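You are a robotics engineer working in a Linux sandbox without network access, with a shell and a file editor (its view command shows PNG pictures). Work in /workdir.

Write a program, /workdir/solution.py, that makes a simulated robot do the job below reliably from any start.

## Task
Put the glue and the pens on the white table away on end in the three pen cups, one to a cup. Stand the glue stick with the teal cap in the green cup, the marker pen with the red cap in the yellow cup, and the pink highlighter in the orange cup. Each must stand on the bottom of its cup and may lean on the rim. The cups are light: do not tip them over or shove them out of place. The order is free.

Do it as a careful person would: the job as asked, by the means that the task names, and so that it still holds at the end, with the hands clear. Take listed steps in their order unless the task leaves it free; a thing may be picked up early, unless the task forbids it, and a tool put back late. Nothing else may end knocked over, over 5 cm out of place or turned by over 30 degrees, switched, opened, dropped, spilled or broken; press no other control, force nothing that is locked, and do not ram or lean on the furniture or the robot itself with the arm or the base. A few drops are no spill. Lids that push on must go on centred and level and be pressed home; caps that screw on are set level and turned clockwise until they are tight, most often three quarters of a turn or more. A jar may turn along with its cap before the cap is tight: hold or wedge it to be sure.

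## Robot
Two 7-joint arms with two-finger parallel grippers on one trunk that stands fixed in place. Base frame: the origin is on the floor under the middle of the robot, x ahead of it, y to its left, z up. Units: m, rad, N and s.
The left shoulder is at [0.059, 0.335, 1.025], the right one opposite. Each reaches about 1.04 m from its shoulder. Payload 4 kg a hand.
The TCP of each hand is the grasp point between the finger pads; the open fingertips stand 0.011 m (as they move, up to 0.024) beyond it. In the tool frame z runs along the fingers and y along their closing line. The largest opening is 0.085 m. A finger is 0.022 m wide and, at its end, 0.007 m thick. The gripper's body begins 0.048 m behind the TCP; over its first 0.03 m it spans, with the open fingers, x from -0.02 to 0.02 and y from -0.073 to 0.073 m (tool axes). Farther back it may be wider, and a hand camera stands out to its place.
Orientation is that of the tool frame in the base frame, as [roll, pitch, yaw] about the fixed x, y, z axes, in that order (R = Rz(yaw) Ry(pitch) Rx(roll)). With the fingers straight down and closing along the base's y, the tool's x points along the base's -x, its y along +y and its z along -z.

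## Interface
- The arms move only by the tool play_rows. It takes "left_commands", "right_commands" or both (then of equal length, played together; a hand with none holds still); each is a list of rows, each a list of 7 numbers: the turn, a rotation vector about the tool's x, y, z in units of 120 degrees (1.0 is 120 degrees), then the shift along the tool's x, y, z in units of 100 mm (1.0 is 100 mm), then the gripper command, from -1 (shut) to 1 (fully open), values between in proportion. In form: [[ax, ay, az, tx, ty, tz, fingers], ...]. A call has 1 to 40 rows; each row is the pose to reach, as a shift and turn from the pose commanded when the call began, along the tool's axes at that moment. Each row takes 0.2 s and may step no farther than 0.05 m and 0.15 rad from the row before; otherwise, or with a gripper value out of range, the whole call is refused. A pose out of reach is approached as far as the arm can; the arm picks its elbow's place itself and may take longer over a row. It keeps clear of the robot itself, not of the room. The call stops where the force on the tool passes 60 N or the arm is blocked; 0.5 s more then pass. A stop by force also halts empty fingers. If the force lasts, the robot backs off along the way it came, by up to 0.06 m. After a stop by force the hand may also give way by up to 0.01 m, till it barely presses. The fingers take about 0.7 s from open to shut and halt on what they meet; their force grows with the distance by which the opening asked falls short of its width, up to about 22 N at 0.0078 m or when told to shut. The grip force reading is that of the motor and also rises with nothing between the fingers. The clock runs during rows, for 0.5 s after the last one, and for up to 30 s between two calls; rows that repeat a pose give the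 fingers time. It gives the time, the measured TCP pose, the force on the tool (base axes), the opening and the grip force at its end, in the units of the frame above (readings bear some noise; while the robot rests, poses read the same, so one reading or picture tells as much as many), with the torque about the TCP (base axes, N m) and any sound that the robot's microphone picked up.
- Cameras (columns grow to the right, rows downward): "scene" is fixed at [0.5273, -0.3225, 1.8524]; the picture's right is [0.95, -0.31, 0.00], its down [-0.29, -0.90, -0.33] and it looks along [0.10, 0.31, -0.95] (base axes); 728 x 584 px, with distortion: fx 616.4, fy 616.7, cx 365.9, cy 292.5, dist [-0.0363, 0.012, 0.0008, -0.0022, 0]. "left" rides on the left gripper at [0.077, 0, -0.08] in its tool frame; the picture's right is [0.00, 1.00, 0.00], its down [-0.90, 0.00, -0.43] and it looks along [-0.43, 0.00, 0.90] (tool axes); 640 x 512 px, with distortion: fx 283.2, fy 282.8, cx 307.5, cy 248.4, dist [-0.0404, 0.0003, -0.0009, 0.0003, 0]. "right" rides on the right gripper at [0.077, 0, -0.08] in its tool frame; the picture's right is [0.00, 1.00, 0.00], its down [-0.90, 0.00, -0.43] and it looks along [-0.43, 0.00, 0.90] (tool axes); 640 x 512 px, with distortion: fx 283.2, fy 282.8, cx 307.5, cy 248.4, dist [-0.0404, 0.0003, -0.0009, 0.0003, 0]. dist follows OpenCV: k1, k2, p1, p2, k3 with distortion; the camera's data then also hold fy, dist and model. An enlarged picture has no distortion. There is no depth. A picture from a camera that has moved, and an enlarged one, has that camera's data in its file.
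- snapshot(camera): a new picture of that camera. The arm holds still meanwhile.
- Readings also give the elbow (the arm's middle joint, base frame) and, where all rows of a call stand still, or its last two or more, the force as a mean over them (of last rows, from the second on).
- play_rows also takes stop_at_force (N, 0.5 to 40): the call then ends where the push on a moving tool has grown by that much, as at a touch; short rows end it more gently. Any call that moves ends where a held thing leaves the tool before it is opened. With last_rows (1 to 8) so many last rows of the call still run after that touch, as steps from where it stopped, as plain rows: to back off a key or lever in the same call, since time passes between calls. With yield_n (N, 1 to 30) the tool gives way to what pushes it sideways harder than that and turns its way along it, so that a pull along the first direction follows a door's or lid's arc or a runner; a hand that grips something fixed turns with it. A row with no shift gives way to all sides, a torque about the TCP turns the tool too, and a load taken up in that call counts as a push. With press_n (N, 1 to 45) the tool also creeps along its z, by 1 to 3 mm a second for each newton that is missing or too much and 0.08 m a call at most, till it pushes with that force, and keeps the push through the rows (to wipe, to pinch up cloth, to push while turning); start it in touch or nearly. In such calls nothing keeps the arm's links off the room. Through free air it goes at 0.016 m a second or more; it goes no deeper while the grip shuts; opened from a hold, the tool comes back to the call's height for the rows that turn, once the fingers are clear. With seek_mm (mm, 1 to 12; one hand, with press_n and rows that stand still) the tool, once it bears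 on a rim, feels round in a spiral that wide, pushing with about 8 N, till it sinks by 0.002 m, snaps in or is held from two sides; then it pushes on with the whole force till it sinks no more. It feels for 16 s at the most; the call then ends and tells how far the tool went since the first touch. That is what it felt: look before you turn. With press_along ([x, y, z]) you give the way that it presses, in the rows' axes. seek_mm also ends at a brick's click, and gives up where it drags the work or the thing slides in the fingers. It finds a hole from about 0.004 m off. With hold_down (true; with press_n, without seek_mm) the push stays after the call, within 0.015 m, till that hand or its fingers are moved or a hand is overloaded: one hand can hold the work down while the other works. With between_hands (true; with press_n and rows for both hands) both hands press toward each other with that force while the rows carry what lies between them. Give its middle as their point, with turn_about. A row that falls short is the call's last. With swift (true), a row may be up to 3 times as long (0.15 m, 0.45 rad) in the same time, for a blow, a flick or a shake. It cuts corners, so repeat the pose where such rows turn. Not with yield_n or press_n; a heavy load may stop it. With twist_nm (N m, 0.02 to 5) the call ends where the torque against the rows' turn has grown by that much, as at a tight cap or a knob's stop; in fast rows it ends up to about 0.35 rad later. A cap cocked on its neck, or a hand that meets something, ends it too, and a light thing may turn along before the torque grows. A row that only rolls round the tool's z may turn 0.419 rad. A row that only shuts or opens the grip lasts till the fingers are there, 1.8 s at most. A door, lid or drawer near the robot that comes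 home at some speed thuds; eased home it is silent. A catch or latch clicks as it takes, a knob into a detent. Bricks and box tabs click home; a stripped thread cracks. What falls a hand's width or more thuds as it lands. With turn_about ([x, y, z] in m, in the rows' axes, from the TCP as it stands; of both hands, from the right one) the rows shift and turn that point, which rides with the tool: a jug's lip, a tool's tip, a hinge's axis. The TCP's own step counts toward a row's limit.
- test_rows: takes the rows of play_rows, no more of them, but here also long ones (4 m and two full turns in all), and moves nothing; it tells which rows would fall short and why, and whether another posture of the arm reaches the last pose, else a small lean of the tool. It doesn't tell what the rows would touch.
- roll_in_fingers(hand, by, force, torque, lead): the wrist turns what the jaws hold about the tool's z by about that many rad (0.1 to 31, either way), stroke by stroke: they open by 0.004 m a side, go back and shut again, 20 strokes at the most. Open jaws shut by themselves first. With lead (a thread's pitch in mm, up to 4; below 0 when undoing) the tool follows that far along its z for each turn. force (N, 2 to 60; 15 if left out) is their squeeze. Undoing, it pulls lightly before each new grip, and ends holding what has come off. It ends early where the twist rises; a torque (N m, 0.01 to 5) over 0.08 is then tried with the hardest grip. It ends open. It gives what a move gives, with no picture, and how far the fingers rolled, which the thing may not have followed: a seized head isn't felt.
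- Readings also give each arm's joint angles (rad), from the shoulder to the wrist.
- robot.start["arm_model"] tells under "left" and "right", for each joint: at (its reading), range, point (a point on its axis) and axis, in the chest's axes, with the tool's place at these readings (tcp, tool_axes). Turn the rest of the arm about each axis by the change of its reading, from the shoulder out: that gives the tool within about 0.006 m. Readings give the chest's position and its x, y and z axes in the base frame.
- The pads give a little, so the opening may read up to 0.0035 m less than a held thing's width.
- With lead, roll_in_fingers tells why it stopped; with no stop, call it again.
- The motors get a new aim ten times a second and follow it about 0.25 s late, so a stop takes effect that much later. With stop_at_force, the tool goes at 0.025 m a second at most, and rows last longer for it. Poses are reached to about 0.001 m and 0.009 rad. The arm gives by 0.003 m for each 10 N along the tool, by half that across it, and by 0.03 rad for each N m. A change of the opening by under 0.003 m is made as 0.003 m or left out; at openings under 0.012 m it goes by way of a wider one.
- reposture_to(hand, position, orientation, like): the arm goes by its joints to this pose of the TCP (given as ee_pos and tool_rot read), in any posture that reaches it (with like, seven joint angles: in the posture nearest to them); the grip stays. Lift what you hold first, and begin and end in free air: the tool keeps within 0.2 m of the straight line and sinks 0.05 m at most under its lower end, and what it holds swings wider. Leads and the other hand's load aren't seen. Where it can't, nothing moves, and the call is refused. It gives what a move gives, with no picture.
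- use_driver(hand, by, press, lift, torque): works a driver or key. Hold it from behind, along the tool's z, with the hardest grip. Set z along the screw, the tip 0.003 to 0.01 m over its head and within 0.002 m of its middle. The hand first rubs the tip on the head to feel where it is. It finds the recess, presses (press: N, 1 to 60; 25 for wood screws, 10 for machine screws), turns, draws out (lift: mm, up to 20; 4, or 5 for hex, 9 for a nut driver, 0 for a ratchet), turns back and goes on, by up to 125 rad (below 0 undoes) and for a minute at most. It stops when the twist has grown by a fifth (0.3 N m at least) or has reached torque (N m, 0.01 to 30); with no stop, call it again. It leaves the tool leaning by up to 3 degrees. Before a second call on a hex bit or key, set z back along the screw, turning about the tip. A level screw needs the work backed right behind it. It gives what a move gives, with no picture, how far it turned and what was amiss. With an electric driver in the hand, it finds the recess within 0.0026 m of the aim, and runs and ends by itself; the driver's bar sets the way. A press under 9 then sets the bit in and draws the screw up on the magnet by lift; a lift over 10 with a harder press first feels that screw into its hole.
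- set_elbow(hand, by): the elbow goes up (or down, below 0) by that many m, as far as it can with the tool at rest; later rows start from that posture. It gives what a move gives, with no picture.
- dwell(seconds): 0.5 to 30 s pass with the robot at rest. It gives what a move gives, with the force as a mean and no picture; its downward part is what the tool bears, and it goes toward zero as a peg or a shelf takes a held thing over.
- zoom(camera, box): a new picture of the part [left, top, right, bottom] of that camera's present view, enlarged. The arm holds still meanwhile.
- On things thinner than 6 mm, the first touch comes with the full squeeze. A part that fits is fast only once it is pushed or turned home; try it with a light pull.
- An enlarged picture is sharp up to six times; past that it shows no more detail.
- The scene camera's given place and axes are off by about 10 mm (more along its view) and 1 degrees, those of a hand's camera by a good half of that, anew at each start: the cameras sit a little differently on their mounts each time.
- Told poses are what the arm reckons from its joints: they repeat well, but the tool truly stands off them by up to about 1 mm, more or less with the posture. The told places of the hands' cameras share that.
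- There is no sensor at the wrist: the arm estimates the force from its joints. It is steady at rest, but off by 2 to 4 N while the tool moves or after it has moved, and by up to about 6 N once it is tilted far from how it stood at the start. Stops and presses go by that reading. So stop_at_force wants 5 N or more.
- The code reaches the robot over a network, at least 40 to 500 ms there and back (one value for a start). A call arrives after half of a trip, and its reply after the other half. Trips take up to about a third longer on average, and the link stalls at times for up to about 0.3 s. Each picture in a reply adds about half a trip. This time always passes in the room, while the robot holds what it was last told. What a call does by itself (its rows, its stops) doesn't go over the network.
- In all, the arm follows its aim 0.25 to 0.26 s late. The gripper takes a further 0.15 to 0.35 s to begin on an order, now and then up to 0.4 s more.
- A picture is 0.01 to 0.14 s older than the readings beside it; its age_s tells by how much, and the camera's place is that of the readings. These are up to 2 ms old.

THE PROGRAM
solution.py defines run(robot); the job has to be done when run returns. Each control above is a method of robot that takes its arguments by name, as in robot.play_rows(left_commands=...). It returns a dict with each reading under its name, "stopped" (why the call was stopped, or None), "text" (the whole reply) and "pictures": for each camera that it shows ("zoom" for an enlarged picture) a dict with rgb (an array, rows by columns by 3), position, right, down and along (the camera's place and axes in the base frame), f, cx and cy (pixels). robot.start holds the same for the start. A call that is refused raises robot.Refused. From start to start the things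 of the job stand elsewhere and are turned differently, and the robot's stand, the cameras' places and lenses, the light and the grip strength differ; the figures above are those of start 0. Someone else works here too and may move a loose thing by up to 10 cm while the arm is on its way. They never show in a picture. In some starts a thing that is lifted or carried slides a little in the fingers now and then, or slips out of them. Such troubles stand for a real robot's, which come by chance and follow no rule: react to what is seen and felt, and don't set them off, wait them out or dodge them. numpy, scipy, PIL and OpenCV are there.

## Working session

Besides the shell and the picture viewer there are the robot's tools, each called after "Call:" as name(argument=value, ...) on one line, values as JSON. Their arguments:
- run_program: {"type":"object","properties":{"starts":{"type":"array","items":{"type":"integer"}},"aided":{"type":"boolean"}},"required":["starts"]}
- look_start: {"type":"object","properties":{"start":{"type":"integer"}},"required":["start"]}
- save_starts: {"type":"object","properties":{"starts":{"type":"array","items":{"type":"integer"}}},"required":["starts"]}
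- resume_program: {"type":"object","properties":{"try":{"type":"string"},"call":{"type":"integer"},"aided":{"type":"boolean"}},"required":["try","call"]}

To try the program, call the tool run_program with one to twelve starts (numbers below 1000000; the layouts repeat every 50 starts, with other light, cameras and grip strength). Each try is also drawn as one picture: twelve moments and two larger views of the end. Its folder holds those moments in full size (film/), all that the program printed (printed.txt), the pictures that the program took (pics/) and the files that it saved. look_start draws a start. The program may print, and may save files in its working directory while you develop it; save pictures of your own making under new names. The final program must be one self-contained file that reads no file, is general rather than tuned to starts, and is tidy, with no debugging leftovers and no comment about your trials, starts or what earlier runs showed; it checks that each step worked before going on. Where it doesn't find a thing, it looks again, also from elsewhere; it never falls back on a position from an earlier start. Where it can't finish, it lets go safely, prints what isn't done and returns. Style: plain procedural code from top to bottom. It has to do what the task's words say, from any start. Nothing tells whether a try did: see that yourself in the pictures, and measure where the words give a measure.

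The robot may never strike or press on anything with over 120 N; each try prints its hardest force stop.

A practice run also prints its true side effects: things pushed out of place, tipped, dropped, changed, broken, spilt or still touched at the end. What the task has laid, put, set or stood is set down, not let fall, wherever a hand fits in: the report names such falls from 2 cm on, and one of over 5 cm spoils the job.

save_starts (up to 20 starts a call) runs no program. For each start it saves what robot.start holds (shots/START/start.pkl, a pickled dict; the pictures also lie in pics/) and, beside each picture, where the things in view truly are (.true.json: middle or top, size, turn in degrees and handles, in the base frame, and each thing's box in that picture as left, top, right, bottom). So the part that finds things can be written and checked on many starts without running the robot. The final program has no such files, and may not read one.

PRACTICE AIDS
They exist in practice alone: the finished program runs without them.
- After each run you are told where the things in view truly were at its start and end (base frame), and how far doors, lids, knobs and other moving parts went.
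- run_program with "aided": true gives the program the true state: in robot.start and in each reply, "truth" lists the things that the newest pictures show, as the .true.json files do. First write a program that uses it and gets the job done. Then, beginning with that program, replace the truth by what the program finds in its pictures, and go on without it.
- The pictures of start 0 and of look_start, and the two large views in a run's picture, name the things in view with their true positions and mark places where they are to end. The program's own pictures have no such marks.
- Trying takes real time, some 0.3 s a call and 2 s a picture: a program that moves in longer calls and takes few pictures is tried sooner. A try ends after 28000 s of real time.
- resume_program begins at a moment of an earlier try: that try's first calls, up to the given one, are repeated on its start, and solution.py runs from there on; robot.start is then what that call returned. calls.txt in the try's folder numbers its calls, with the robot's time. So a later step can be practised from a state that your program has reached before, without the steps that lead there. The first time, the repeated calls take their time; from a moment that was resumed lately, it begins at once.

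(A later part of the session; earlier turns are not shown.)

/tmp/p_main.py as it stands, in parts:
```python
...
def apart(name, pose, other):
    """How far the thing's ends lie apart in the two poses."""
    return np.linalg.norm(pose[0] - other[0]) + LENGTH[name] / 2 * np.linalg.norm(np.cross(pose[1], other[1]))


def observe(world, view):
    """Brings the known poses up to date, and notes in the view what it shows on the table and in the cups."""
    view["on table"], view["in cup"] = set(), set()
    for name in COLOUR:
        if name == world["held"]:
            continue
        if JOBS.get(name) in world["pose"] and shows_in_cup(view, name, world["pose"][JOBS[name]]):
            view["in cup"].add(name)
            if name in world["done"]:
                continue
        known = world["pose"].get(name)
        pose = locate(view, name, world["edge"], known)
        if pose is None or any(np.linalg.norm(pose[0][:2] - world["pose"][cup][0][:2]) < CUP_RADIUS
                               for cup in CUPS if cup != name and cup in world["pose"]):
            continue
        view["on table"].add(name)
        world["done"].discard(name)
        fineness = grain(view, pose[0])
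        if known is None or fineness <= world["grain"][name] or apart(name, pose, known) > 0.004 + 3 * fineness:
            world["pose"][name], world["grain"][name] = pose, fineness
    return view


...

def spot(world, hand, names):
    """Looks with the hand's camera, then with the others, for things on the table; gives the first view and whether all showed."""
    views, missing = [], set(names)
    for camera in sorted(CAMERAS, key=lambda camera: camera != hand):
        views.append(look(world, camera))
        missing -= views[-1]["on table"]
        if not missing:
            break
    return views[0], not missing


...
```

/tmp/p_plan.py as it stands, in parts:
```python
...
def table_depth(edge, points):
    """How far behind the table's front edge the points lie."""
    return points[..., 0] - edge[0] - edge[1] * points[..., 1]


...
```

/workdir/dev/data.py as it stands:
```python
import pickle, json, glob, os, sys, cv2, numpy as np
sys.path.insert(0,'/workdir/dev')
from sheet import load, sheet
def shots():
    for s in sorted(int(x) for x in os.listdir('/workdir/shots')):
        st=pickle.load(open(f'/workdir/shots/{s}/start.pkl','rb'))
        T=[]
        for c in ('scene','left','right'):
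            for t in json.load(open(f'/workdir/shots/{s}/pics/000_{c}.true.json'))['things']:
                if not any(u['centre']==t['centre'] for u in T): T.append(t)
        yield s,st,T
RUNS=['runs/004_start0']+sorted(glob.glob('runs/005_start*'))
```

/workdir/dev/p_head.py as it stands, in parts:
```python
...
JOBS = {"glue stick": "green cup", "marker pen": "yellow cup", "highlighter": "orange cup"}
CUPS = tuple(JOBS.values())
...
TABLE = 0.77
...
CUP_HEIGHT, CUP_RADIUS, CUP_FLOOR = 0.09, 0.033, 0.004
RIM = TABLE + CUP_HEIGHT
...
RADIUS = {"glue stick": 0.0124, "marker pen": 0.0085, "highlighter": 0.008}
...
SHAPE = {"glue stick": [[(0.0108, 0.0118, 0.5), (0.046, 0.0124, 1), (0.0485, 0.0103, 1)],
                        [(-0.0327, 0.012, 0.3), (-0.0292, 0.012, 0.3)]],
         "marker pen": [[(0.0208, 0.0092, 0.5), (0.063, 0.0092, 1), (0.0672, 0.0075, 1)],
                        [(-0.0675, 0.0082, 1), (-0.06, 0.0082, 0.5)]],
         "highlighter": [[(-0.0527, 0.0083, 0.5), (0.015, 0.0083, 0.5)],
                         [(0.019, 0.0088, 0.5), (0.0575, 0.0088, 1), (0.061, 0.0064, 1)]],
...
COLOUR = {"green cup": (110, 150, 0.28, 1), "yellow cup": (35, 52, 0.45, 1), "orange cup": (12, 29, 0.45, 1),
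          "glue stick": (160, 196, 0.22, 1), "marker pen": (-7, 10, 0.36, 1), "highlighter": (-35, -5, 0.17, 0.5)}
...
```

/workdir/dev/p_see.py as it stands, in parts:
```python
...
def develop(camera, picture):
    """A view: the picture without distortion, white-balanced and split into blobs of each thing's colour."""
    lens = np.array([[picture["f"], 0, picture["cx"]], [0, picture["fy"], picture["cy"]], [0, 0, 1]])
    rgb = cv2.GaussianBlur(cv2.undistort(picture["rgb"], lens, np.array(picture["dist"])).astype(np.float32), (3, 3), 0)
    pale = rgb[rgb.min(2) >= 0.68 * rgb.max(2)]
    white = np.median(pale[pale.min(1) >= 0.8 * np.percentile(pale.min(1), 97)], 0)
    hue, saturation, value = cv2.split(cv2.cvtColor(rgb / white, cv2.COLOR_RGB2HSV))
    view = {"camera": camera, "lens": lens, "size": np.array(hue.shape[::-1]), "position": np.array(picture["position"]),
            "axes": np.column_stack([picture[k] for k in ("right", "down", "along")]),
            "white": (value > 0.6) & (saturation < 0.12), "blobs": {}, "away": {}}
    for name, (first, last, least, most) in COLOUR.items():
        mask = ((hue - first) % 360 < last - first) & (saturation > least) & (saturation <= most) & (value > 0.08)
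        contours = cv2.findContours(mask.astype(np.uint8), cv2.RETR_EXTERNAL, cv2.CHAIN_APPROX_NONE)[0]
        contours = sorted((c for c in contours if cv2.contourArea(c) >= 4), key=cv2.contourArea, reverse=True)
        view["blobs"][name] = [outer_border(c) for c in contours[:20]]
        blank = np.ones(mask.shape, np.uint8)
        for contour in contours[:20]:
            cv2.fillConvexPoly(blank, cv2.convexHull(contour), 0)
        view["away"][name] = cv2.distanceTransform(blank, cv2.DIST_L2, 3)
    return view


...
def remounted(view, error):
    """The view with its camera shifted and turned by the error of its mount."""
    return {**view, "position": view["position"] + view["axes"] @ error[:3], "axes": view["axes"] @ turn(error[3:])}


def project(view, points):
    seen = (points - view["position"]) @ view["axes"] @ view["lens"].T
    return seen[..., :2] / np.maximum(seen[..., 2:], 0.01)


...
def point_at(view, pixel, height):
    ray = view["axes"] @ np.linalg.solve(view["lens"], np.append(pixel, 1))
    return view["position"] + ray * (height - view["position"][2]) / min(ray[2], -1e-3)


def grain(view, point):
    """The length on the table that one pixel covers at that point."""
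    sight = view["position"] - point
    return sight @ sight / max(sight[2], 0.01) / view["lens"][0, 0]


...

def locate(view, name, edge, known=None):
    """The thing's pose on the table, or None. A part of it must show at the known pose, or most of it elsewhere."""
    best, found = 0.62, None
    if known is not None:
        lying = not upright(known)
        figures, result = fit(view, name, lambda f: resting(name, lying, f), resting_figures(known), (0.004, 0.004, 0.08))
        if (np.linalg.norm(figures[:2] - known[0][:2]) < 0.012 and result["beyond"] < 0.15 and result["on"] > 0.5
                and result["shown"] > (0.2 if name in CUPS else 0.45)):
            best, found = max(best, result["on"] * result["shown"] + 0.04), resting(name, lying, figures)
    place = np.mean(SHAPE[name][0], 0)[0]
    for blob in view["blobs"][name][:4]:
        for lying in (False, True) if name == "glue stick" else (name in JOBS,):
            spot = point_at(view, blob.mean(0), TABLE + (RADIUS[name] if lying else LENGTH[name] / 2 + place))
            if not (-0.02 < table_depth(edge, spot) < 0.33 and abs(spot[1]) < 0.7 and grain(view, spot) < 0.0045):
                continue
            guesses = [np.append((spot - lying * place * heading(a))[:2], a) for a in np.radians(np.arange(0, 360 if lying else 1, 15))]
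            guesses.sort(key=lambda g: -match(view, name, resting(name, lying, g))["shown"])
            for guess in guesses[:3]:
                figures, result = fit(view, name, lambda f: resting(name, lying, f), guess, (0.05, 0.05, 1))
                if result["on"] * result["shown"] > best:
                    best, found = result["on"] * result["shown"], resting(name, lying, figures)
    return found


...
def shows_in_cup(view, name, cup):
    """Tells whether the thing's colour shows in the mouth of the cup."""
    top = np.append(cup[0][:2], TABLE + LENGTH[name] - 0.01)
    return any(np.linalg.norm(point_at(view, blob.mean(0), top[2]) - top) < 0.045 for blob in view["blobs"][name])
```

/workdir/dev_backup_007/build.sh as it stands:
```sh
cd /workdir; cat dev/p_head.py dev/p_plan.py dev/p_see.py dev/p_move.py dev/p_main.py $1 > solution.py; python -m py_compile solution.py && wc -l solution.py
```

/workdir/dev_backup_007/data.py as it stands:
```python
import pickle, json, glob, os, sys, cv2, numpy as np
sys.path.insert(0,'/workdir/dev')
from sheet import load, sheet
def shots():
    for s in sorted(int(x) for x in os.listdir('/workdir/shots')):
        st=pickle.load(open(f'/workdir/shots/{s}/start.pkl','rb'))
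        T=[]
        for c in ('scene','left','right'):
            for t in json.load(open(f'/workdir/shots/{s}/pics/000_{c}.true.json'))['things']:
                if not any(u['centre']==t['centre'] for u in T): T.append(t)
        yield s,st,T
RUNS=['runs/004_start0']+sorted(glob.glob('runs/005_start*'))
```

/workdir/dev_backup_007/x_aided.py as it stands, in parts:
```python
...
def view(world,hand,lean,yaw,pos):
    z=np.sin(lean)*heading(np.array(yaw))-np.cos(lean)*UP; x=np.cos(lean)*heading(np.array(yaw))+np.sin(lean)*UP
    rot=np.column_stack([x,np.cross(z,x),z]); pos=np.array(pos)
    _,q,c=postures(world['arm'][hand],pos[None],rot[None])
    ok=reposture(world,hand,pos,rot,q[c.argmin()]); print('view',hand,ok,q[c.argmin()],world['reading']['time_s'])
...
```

View /workdir/dev/v1.png

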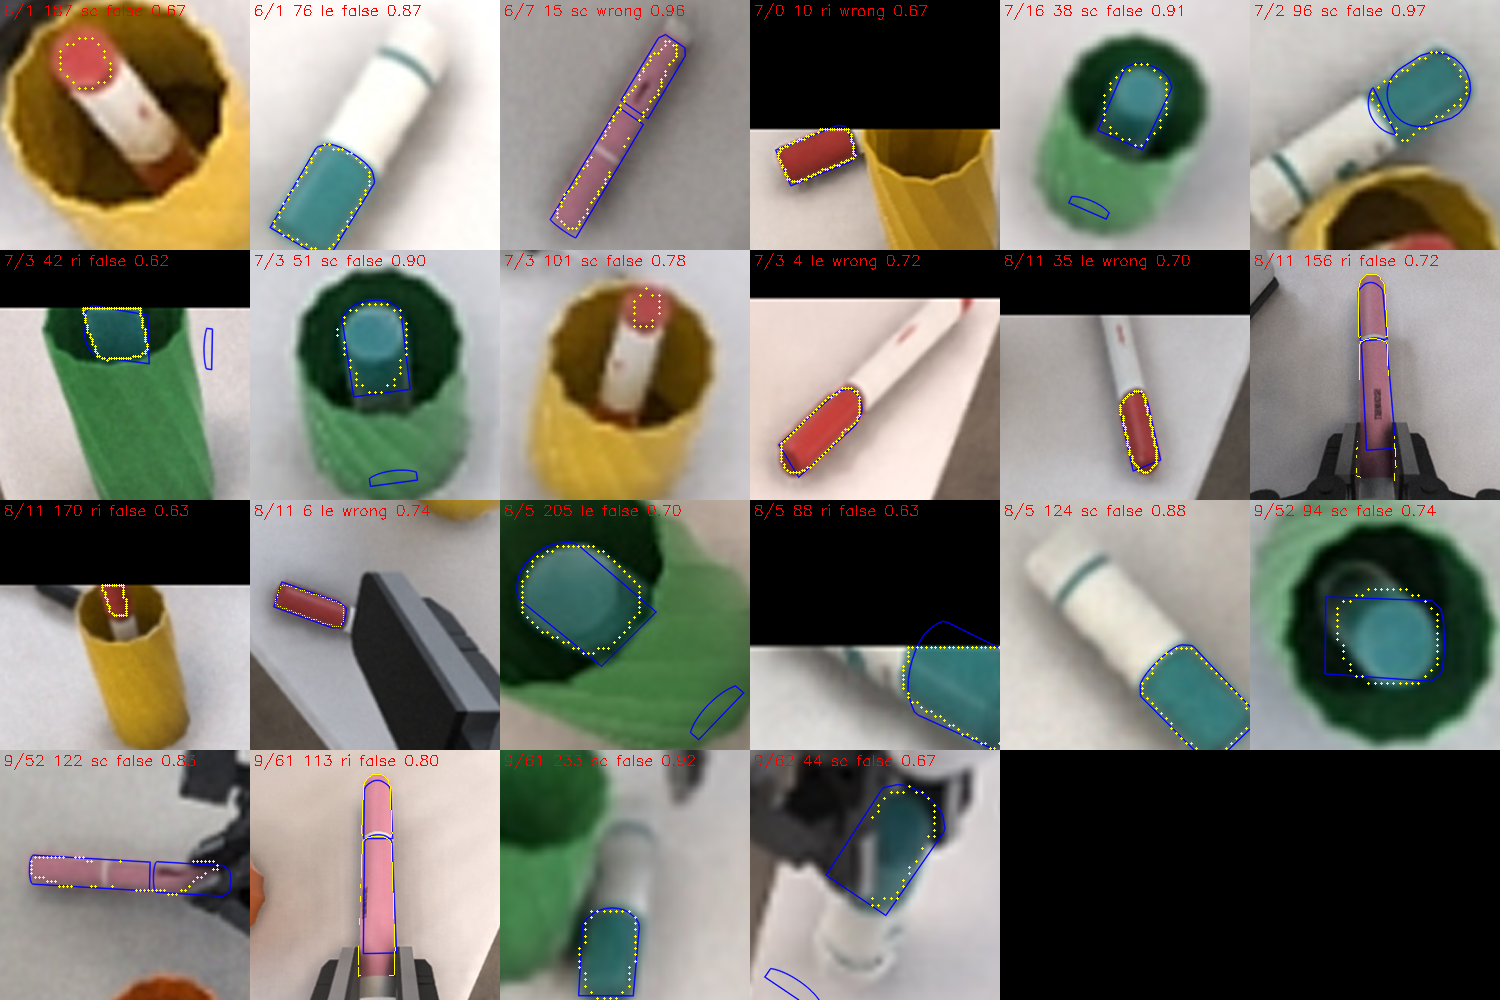

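```bash
cd /workdir && python - <<'E'
s=open('dev/p_see.py').read()
s=s.replace('''    lens = np.array([[picture["f"], 0, picture["cx"]], [0, picture["fy"], picture["cy"]], [0, 0, 1]])
    rgb = cv2.GaussianBlur(cv2.undistort(picture["rgb"], lens, np.array(picture["dist"])).astype(np.float32), (3, 3), 0)
    pale = rgb[rgb.min(2) >= 0.68 * rgb.max(2)]
    white = np.median(pale[pale.min(1) >= 0.8 * np.percentile(pale.min(1), 97)], 0)
''','''    lens = np.array([[picture["f"], 0, picture["cx"]], [0, picture.get("fy", picture["f"]), picture["cy"]], [0, 0, 1]])
    rgb = cv2.undistort(picture["rgb"], lens, np.array(picture.get("dist", np.zeros(5))))
    rgb = cv2.GaussianBlur(rgb.astype(np.float32), (3, 3), 0)
    pale = np.vstack([rgb[rgb.min(2) >= 0.68 * rgb.max(2)], np.float32([[200, 200, 200]])])
    white = np.median(pale[pale.min(1) >= 0.8 * np.percentile(pale.min(1), 97)], 0).clip(1)
''')
s=s.replace('''def locate(view, name, edge, known=None):
    """The thing's pose on the table, or None. A part of it must show at the known pose, or most of it elsewhere."""
    best, found = 0.62, None
''','''def over_table(view, edge, spot):
    return -0.02 < table_depth(edge, spot) < 0.33 and abs(spot[1]) < 0.7 and grain(view, spot) < 0.0045


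def locate(view, name, edge, known=None, enough=0.62):
    """The thing's pose on the table, or None. A part of it must show at the known pose, or enough of it elsewhere."""
    best, found = enough, None
''')
s=s.replace('''            if not (-0.02 < table_depth(edge, spot) < 0.33 and abs(spot[1]) < 0.7 and grain(view, spot) < 0.0045):
''','''            if not over_table(view, edge, spot):
''')
open('dev/p_see.py','w').write(s)

s=open('dev/p_main.py').read()
a=s.index('def observe('); b=s.index('def spot(')
s=s[:a]+'''def agrees(view, name, pose, known):
    """Tells whether both poses are there, and the same as far as the view can tell."""
    return pose is not None and known is not None and apart(name, pose, known) < 0.004 + 3 * grain(view, pose[0])


def photograph(world, camera):
    return develop(camera, world["robot"].snapshot(camera=camera)["pictures"][camera])


def enlarge(world, view, spot):
    """An enlarged view of what lies round that spot, from a camera that hasn't moved since the given view."""
    middle, half = project(view, spot), 0.13 * view["lens"][0, 0] / np.linalg.norm(spot - view["position"])
    box = np.clip(np.append(middle - half, middle + half), 0, np.tile(view["size"], 2))
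    picture = world["robot"].zoom(camera=view["camera"], box=box.tolist())["pictures"]["zoom"]
    return remounted(develop(view["camera"], picture), world["mount"][view["camera"]])


def sighting(world, view, name, live):
    """The thing's pose on the table as the view shows it, or None. In a live view, news is settled by an enlarged picture."""
    known = world["pose"].get(name)
    pose = locate(view, name, world["edge"], known)
    if live and name in JOBS and not agrees(view, name, pose, known):
        spots = [(point_at(view, blob.mean(0), TABLE + RADIUS[name]), len(blob)) for blob in view["blobs"][name][:4]]
        spots = [s for s, size in spots if over_table(view, world["edge"], s) and size * grain(view, s) > 0.03]
        if spots and grain(view, spots[0]) > 0.001:
            pose = locate(enlarge(world, view, spots[0]), name, world["edge"], known, 0.55)
    if pose is None:
        return None
    behind = point_at(view, project(view, pose[0] + np.mean(SHAPE[name][0], 0)[0] * pose[1]), RIM)
    cups = [world["pose"][cup][0] for cup in CUPS if cup != name and cup in world["pose"]]
    return None if any(np.linalg.norm((p - cup)[:2]) < CUP_RADIUS for p in (pose[0], behind) for cup in cups) else pose


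def observe(world, view, live):
    """Brings the known poses up to date, and notes in the view what it shows on the table and in the cups."""
    view["on table"], view["in cup"] = set(), set()
    for name in COLOUR:
        if name == world["held"]:
            continue
        if JOBS.get(name) in world["pose"] and shows_in_cup(view, name, world["pose"][JOBS[name]]):
            view["in cup"].add(name)
            if name in world["done"]:
                continue
        pose = sighting(world, view, name, live)
        if pose is None:
            continue
        view["on table"].add(name)
        world["done"].discard(name)
        if not agrees(view, name, pose, world["pose"].get(name)) or grain(view, pose[0]) <= world["grain"][name]:
            world["pose"][name], world["grain"][name] = pose, grain(view, pose[0])
    return view


def look(world, camera):
    return observe(world, remounted(photograph(world, camera), world["mount"][camera]), True)


'''+s[b:]
s=s.replace("        observe(world, view)\n","        observe(world, view, False)\n")
open('dev/p_main.py','w').write(s)
E
cat dev/x_log.py dev/x_stress.py > dev/x_tmp.py; sh dev/build.sh dev/x_tmp.py; cat dev/trace.py; sed -n 1,60p runs/009_start61/printed.txt
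```

```text
1069 solution.py
from data import *
np.set_printoptions(precision=3,suppress=True,linewidth=190)
run=sys.argv[1]; L=load(run); N=pickle.load(open(run+'/notes.pkl','rb'))
a,b=(int(x) for x in sys.argv[2:4]) if len(sys.argv)>2 else (0,9999)
for i,(n,k,r) in enumerate(L):
    if not a<=i<=b: continue
    h=k.get('hand') or ('left' if 'left_commands' in k else 'right' if 'right_commands' in k else k.get('camera'))
    s='%d %s %s'%(i,n[:6],h)
    if h+'_ee_pos' in r if h else 0: s+=' t%.0f %s w%.4f g%.0f F%s %s'%(r['time_s'],np.array(r[h+'_ee_pos']),r[h+'_gripper_width'],r[h+'_grip_force'],np.round(r[h+'_force']),(r['stopped'] or '')[:150])
    if n=='snapshot': s+=' '+' '.join('%s%s/%s/%s'%(t['name'][:4],t['centre'],t['yaw'],t['tilt']) for t in r.get('truth') or [] if t['name'] in ('glue stick','marker pen','highlighter'))
    print(s)
    for j,w,d in N:
        if j==i and w=='seen_hold': print('      hold',d['hold'][0],'seen',None if d['seen'] is None else (d['seen'][0],d['seen'][1]))
        if j==i and w=='lower': print('      lower',d['d'],d['ok'])
        if j==i and w=='observe': print('      obs',{k[:4]:(v[0][:2],round(float(np.degrees(np.arctan2(v[1][1],v[1][0])))) if v[1][2]<.5 else 'up') for k,v in d['pose'].items() if k in d['on'] and 'cup' not in k},[c[0] for c in d['on'] if 'cup' in c],d['in'] or '')
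101 > high right RELAY 12.6 e1 p50 s1 a0 r0 d7 
146 > glue left RELAY 14.4 e1 p20 s1 a12 r0 d69 
214 The glue stick is not where it was.
220 > glue left RELAY 25.0 e1 p20 s1 a0 r15 d7 
222 The glue stick needs another grip than planned.
228 > glue left RELAY 29.9 e1 p20 s1 a0 r24 d7 
301 The glue stick goes back onto the table.
310 > glue left RELAY 22.4 e1 p20 s1 a0 r0 d54 
312 The glue stick is not where it was.
338 The glue stick stands in the green cup.
338 The marker pen stands in the yellow cup.
338 The highlighter stands in the orange cup.
```

```bash
cd /workdir && python dev/trace.py runs/009_start61 284 338 | cut -c1-230
```

```text
284 play_r left t686 [0.724 0.507 1.097] w0.0384 g0 F[ 2.  1. -0.] 
285 play_r left t688 [0.667 0.512 1.121] w0.0852 g0 F[ 3. -0.  1.] 
286 repost left t694 [0.5  0.36 1.12] w0.0852 g0 F[-1.  2.  1.] 
287 snapsh scene glue[0.87, 0.43, 0.783]/62.0/90 mark[0.879, 0.006, 0.841]/10.0/90 high[0.827, -0.178, 0.832]/18.0/66
      obs {'glue': (array([0.871, 0.428]), 149)} ['o', 'y', 'g'] {'highlighter', 'marker pen'}
288 repost left t702 [0.731 0.437 1.12 ] w0.0852 g0 F[-2.  2. -0.] 
289 test_r left
290 play_r left t705 [0.827 0.455 0.96 ] w0.0544 g0 F[-1.  2.  0.] 
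291 snapsh left glue[0.87, 0.43, 0.783]/62.0/90 mark[0.879, 0.006, 0.841]/10.0/90 high[0.827, -0.178, 0.832]/18.0/66
      obs {'glue': (array([0.87, 0.43]), 152)} ['g'] 
292 play_r left t712 [0.824 0.454 0.823] w0.0544 g0 F[-0.  2.  2.] 
293 snapsh left glue[0.87, 0.43, 0.783]/62.0/90 mark[0.879, 0.006, 0.841]/10.0/90 high[0.827, -0.178, 0.832]/18.0/66
      obs {'glue': (array([0.87, 0.43]), 153)} [] 
294 play_r left t716 [0.825 0.453 0.798] w0.0544 g0 F[-0.  2.  1.] 
295 play_r left t718 [0.825 0.454 0.798] w0.0245 g35 F[-1.  2.  1.] 
296 play_r left t719 [0.825 0.453 0.814] w0.0245 g36 F[-1.  1.  0.] 
297 snapsh left glue[0.875, 0.438, 0.798]/74.0/90 mark[0.879, 0.006, 0.841]/10.0/90 high[0.827, -0.178, 0.832]/18.0/66
      obs {} [] 
298 snapsh scene glue[0.875, 0.438, 0.798]/74.0/90 mark[0.879, 0.006, 0.841]/10.0/90 high[0.827, -0.178, 0.832]/18.0/66
      obs {} ['o', 'y', 'g'] {'highlighter', 'marker pen'}
      hold [ 0.084 -0.     0.056] seen (array([ 0.087, -0.   ,  0.053]), array([ 0.926, -0.   ,  0.378]))
299 test_r left
300 play_r left t728 [0.717 0.514 0.982] w0.0245 g36 F[4. 0. 2.] 
301 snapsh left glue[0.717, 0.529, 0.929]/-12.0/1 mark[0.879, 0.006, 0.841]/10.0/90 high[0.827, -0.178, 0.832]/18.0/66
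      obs {} ['g'] 
      hold [ 0.084 -0.     0.056] seen (array([ 0.094, -0.   ,  0.034]), array([ 0.986, -0.   ,  0.168]))
302 play_r left t736 [0.825 0.453 0.823] w0.0245 g36 F[-1.  2.  0.] 
303 play_r left t738 [0.823 0.453 0.799] w0.0245 g36 F[-0.  1.  2.] 
304 play_r left t740 [0.824 0.453 0.799] w0.0364 g0 F[-0.  1.  2.] 
305 play_r left t742 [0.823 0.454 0.96 ] w0.0364 g0 F[-0.  2. -1.] 
306 play_r left t745 [0.732 0.438 1.12 ] w0.0852 g0 F[-2.  2. -0.] 
307 repost left t748 [0.5  0.36 1.12] w0.0852 g0 F[-1.  3.  1.] 
308 snapsh scene glue[0.873, 0.434, 0.783]/73.0/90 mark[0.879, 0.006, 0.841]/10.0/90 high[0.827, -0.178, 0.832]/18.0/66
      obs {'glue': (array([0.814, 0.449]), -12)} ['o', 'y', 'g'] {'highlighter', 'marker pen'}
309 repost left t756 [0.712 0.429 1.12 ] w0.0852 g0 F[-2.  2.  0.] 
310 test_r left
311 play_r left t758 [0.822 0.448 0.96 ] w0.0491 g0 F[-2.  2. -1.] 
312 snapsh left glue[0.873, 0.434, 0.783]/73.0/90 mark[0.879, 0.006, 0.841]/10.0/90 high[0.827, -0.178, 0.832]/18.0/66
      obs {'glue': (array([0.873, 0.434]), 164)} ['g'] 
313 play_r left t762 [0.821 0.448 1.036] w0.0491 g0 F[ 0.  1. -0.] 
314 play_r left t764 [0.712 0.43  1.12 ] w0.0852 g0 F[ 1.  2. -1.] 
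315 repost left t767 [0.5   0.36  1.121] w0.0852 g0 F[-2.  2.  1.] 
316 snapsh scene glue[0.873, 0.434, 0.783]/73.0/90 mark[0.879, 0.006, 0.841]/10.0/90 high[0.827, -0.178, 0.832]/18.0/66
      obs {'glue': (array([0.873, 0.434]), 164)} ['o', 'y', 'g'] {'highlighter', 'marker pen'}
317 repost left t773 [0.738 0.434 1.12 ] w0.0852 g0 F[-0.  2. -1.] 
318 test_r left
319 play_r left t776 [0.824 0.448 0.962] w0.0491 g0 F[-0.  2.  2.] 
320 snapsh left glue[0.873, 0.434, 0.783]/73.0/90 mark[0.879, 0.006, 0.841]/10.0/90 high[0.827, -0.178, 0.832]/18.0/66
      obs {'glue': (array([0.873, 0.434]), 164)} ['g'] 
321 play_r left t783 [0.824 0.449 0.822] w0.0491 g0 F[-1.  1.  1.] 
322 snapsh left glue[0.873, 0.434, 0.783]/73.0/90 mark[0.879, 0.006, 0.841]/10.0/90 high[0.827, -0.178, 0.832]/18.0/66
      obs {'glue': (array([0.873, 0.434]), 164)} [] 
323 play_r left t786 [0.824 0.448 0.797] w0.0491 g0 F[-1.  3.  1.] 
324 play_r left t788 [0.824 0.449 0.798] w0.0248 g35 F[-2.  1.  0.] 
325 play_r left t790 [0.823 0.449 0.814] w0.0248 g36 F[-2.  2.  0.] 
326 snapsh left glue[0.873, 0.434, 0.798]/74.0/90 mark[0.879, 0.006, 0.841]/10.0/90 high[0.827, -0.178, 0.832]/18.0/66
      obs {} [] 
327 snapsh scene glue[0.873, 0.434, 0.798]/74.0/90 mark[0.879, 0.006, 0.841]/10.0/90 high[0.827, -0.178, 0.832]/18.0/66
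      obs {} ['o', 'y', 'g'] {'highlighter', 'marker pen'}
      hold [ 0.084 -0.     0.056] seen (array([ 0.087, -0.   ,  0.05 ]), array([ 0.934, -0.   ,  0.358]))
328 test_r left
329 play_r left t798 [0.716 0.513 0.982] w0.0248 g36 F[ 4. -1.  2.] 
330 snapsh left glue[0.717, 0.532, 0.931]/-30.0/4 mark[0.879, 0.006, 0.841]/10.0/90 high[0.827, -0.178, 0.832]/18.0/66
      obs {} ['g'] 
      hold [ 0.087 -0.     0.05 ] seen (array([ 0.086, -0.   ,  0.055]), array([ 0.916, -0.   ,  0.4  ]))
331 play_r left t804 [0.718 0.515 0.888] w0.0248 g36 F[ 3. -0.  3.] 
332 play_r left t808 [0.717 0.515 0.874] w0.0248 g36 F[ 4. -0.  2.] stopped in row 15 (left hand): the force on the tool changed by as much as was asked; the commanded pose now lies on the row's line, as far along as t
      lower [ 0.  0. -0.] True
333 snapsh left glue[0.718, 0.533, 0.823]/-30.0/4 mark[0.879, 0.006, 0.841]/10.0/90 high[0.827, -0.178, 0.832]/18.0/66
      obs {} ['g'] 
334 play_r left t810 [0.718 0.515 0.874] w0.0337 g0 F[2. 0. 2.] 
335 play_r left t812 [0.717 0.514 0.983] w0.0337 g0 F[2. 0. 1.] 
336 play_r left t814 [0.7   0.518 1.12 ] w0.0852 g0 F[ 3. -1.  1.] 
337 repost left t819 [0.5   0.359 1.12 ] w0.0852 g0 F[-1.  3.  1.] 
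338 snapsh scene glue[0.719, 0.536, 0.822]/-31.0/0 mark[0.879, 0.006, 0.841]/10.0/90 high[0.827, -0.178, 0.832]/18.0/66
      obs {} ['o', 'y', 'g'] {'glue stick', 'highlighter', 'marker pen'}
```

Call:
run_program(starts=[54,62,55,57], aided=true)

```text
start 54: the program ran to its end; ended at 304 s after 114 calls; force stops 0; side effects: none; picture: runs/011_start54/film.png
truly, at the start (base frame, m): glue stick middle [0.718, 0.18, 0.818], turned 91.0 degrees; pen cup middle [0.745, 0.45, 0.815], turned 87.0 degrees; marker pen middle [0.745, -0.105, 0.779], turned -91.0 degrees; pen cup middle [0.815, -0.025, 0.815], turned -123.0 degrees; highlighter middle [0.723, -0.38, 0.778], turned -115.0 degrees; pen cup middle [0.762, -0.262, 0.815], turned -180.0 degrees
truly, at the end (base frame, m): glue stick middle [0.745, 0.449, 0.822], turned 90.0 degrees; pen cup middle [0.745, 0.45, 0.815], turned 87.0 degrees; marker pen middle [0.805, -0.003, 0.842], turned -97.0 degrees; pen cup middle [0.81, -0.015, 0.815], turned -120.0 degrees; highlighter middle [0.838, -0.232, 0.835], turned 47.0 degrees; pen cup middle [0.841, -0.229, 0.815], turned -177.0 degrees
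truly, parts that move: second filament printer home button slides from 0 (shut) to 3 (open) mm: -0 at the start, -0 to -0 on the way, -0 at the end; second filament printer heat button slides from 0 (shut) to 3 (open) mm: -0 at the start, -0 to -0 on the way, -0 at the end; second filament printer feed button slides from 0 (shut) to 3 (open) mm: -0 at the start, -0 to -0 on the way, -0 at the end; second filament printer print button slides from 0 (shut) to 3 (open) mm: -0 at the start, -0 to -0 on the way, -0 at the end; second filament printer stop button slides from 0 (shut) to 3 (open) mm: -0 at the start, -0 to -0 on the way, -0 at the end; second filament printer file button slides from 0 (shut) to 3 (open) mm: -0 at the start, -0 to -0 on the way, -0 at the end; second filament printer second levelling wheel turns from -90 (shut) to 90 (open) degrees: 0 at the start, 0 to 0 on the way, 0 at the end; laser printer toner door turns from 0 (shut) to 88 (open) degrees: -0 at the start, -0 to -0 on the way, -0 at the end
114 The glue stick stands in the green cup.
114 The marker pen stands in the yellow cup.
114 The highlighter stands in the orange cup.

start 62: the program ran to its end; ended at 660 s after 314 calls; force stops 0; side effects: none; picture: runs/011_start62/film.png
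truly, at the start (base frame, m): glue stick middle [0.641, 0.173, 0.818], turned 81.0 degrees; pen cup middle [0.7, 0.368, 0.815], turned -106.0 degrees; marker pen middle [0.674, -0.016, 0.779], turned -79.0 degrees; pen cup middle [0.821, 0.022, 0.815], turned 3.0 degrees; highlighter middle [0.834, -0.337, 0.778], turned 115.0 degrees; pen cup middle [0.68, -0.31, 0.815], turned 109.0 degrees
truly, at the end (base frame, m): glue stick middle [0.692, 0.372, 0.822], turned 130.0 degrees; pen cup middle [0.692, 0.37, 0.815], turned -107.0 degrees; marker pen middle [0.82, 0.021, 0.842], turned 5.0 degrees; pen cup middle [0.826, 0.021, 0.815], turned 4.0 degrees; highlighter middle [0.7, -0.315, 0.835], turned -27.0 degrees; pen cup middle [0.687, -0.313, 0.815], turned 121.0 degrees
truly, parts that move: second filament printer home button slides from 0 (shut) to 3 (open) mm: -0 at the start, -0 to -0 on the way, -0 at the end; second filament printer heat button slides from 0 (shut) to 3 (open) mm: -0 at the start, -0 to -0 on the way, -0 at the end; second filament printer feed button slides from 0 (shut) to 3 (open) mm: -0 at the start, -0 to -0 on the way, -0 at the end; second filament printer print button slides from 0 (shut) to 3 (open) mm: -0 at the start, -0 to -0 on the way, -0 at the end; second filament printer stop button slides from 0 (shut) to 3 (open) mm: -0 at the start, -0 to -0 on the way, -0 at the end; second filament printer first levelling wheel turns from -90 (shut) to 90 (open) degrees: 0 at the start, 0 to 0 on the way, 0 at the end; second filament printer second levelling wheel turns from -90 (shut) to 90 (open) degrees: 0 at the start, 0 to 0 on the way, 0 at the end; second filament printer file button slides from 0 (shut) to 3 (open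) mm: -0 at the start, -0 to -0 on the way, -0 at the end
101 > glue left RELAY 12.6 e-1 p20 s1 a0 r0 d69 
106 The glue stick is not where it was.
112 > mark left RELAY 14.4 e1 p50 s1 a0 r0 d7 
153 > mark left RELAY 17.8 e1 p50 s1 a0 r15 d30 
230 > mark right RELAY 20.0 e-1 p50 s1 a0 r0 d7 
271 > glue left RELAY 24.2 e-1 p50 s1 a0 r15 d7 
314 The glue stick stands in the green cup.
314 The marker pen stands in the yellow cup.
314 The highlighter stands in the orange cup.

start 55: the program ran to its end; ended at 571 s after 239 calls; force stops 0; side effects: none; picture: runs/011_start55/film.png
truly, at the start (base frame, m): glue stick middle [0.806, 0.262, 0.818], turned -14.0 degrees; pen cup middle [0.699, 0.445, 0.815], turned 107.0 degrees; marker pen middle [0.618, 0.036, 0.779], turned -103.0 degrees; pen cup middle [0.764, -0.014, 0.815], turned 74.0 degrees; highlighter middle [0.629, -0.157, 0.778], turned 124.0 degrees; pen cup middle [0.725, -0.141, 0.815], turned 69.0 degrees
truly, at the end (base frame, m): glue stick middle [0.698, 0.466, 0.822], turned 126.0 degrees; pen cup middle [0.698, 0.465, 0.815], turned 115.0 degrees; marker pen middle [0.763, -0.03, 0.842], turned -72.0 degrees; pen cup middle [0.764, -0.014, 0.815], turned 74.0 degrees; highlighter middle [0.724, -0.142, 0.835], turned 95.0 degrees; pen cup middle [0.725, -0.141, 0.815], turned 69.0 degrees; laser printer toner door middle [0.856, -0.296, 0.905], turned to -0.0 degrees (shut 0.0, open 88.0); laser printer test page button middle [0.909, -0.465, 1.035], slid to -0.0 (shut 0.0, open 0.003)
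truly, parts that move: laser printer toner door turns from 0 (shut) to 88 (open) degrees: -0 at the start, -0 to -0 on the way, -0 at the end; second filament printer home button slides from 0 (shut) to 3 (open) mm: -0 at the start, -0 to -0 on the way, -0 at the end; second filament printer heat button slides from 0 (shut) to 3 (open) mm: -0 at the start, -0 to -0 on the way, -0 at the end; second filament printer feed button slides from 0 (shut) to 3 (open) mm: -0 at the start, -0 to -0 on the way, -0 at the end; second filament printer print button slides from 0 (shut) to 3 (open) mm: -0 at the start, -0 to -0 on the way, -0 at the end; second filament printer stop button slides from 0 (shut) to 3 (open) mm: -0 at the start, -0 to -0 on the way, -0 at the end; second filament printer first levelling wheel turns from -90 (shut) to 90 (open) degrees: 0 at the start, 0 to 0 on the way, 0 at the end; second filament printer second levelling wheel turns from -90 (shut) to 90 (open) degrees: 0 at the start, 0 to 0 on the way, 0 at the end
239 The glue stick stands in the green cup.
239 The marker pen stands in the yellow cup.
239 The highlighter stands in the orange cup.

start 57: the program ran to its end; ended at 553 s after 257 calls; force stops 0; side effects: glue stick on the floor; picture: runs/011_start57/film.png
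truly, at the start (base frame, m): glue stick middle [0.709, 0.32, 0.818], turned 52.0 degrees; pen cup middle [0.722, 0.411, 0.815], turned 156.0 degrees; marker pen middle [0.659, -0.025, 0.779], turned 110.0 degrees; pen cup middle [0.794, -0.008, 0.815], turned 50.0 degrees; highlighter middle [0.788, -0.436, 0.778], turned -99.0 degrees; pen cup middle [0.753, -0.279, 0.815], turned 67.0 degrees
truly, at the end (base frame, m): glue stick middle [0.391, 0.356, 0.013], turned 110.0 degrees; pen cup middle [0.727, 0.41, 0.815], turned 155.0 degrees; marker pen middle [0.791, -0.007, 0.842], turned -46.0 degrees; pen cup middle [0.794, -0.008, 0.815], turned 50.0 degrees; highlighter middle [0.776, -0.325, 0.778], turned -178.0 degrees; pen cup middle [0.753, -0.279, 0.815], turned 67.0 degrees
truly, parts that move: second filament printer home button slides from 0 (shut) to 3 (open) mm: -0 at the start, -0 to -0 on the way, -0 at the end; second filament printer heat button slides from 0 (shut) to 3 (open) mm: -0 at the start, -0 to -0 on the way, -0 at the end; second filament printer feed button slides from 0 (shut) to 3 (open) mm: -0 at the start, -0 to -0 on the way, -0 at the end; second filament printer first levelling wheel turns from -90 (shut) to 90 (open) degrees: 0 at the start, 0 to 0 on the way, 0 at the end; second filament printer print button slides from 0 (shut) to 3 (open) mm: -0 at the start, -0 to -0 on the way, -0 at the end; second filament printer stop button slides from 0 (shut) to 3 (open) mm: -0 at the start, -0 to -0 on the way, -0 at the end; second filament printer second levelling wheel turns from -90 (shut) to 90 (open) degrees: 0 at the start, 0 to 0 on the way, 0 at the end; second filament printer file button slides from 0 (shut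) to 3 (open) mm: -0 at the start, -0 to -0 on the way, -0 at the end
78 > glue left RELAY 17.2 e1 p0 s1 a0 r-15 d66 
257 UNACCOUNTED {'glue stick'}
257 The glue stick has NOT been put into the green cup.
257 The marker pen stands in the yellow cup.
257 The highlighter has NOT been put into the orange cup.
```

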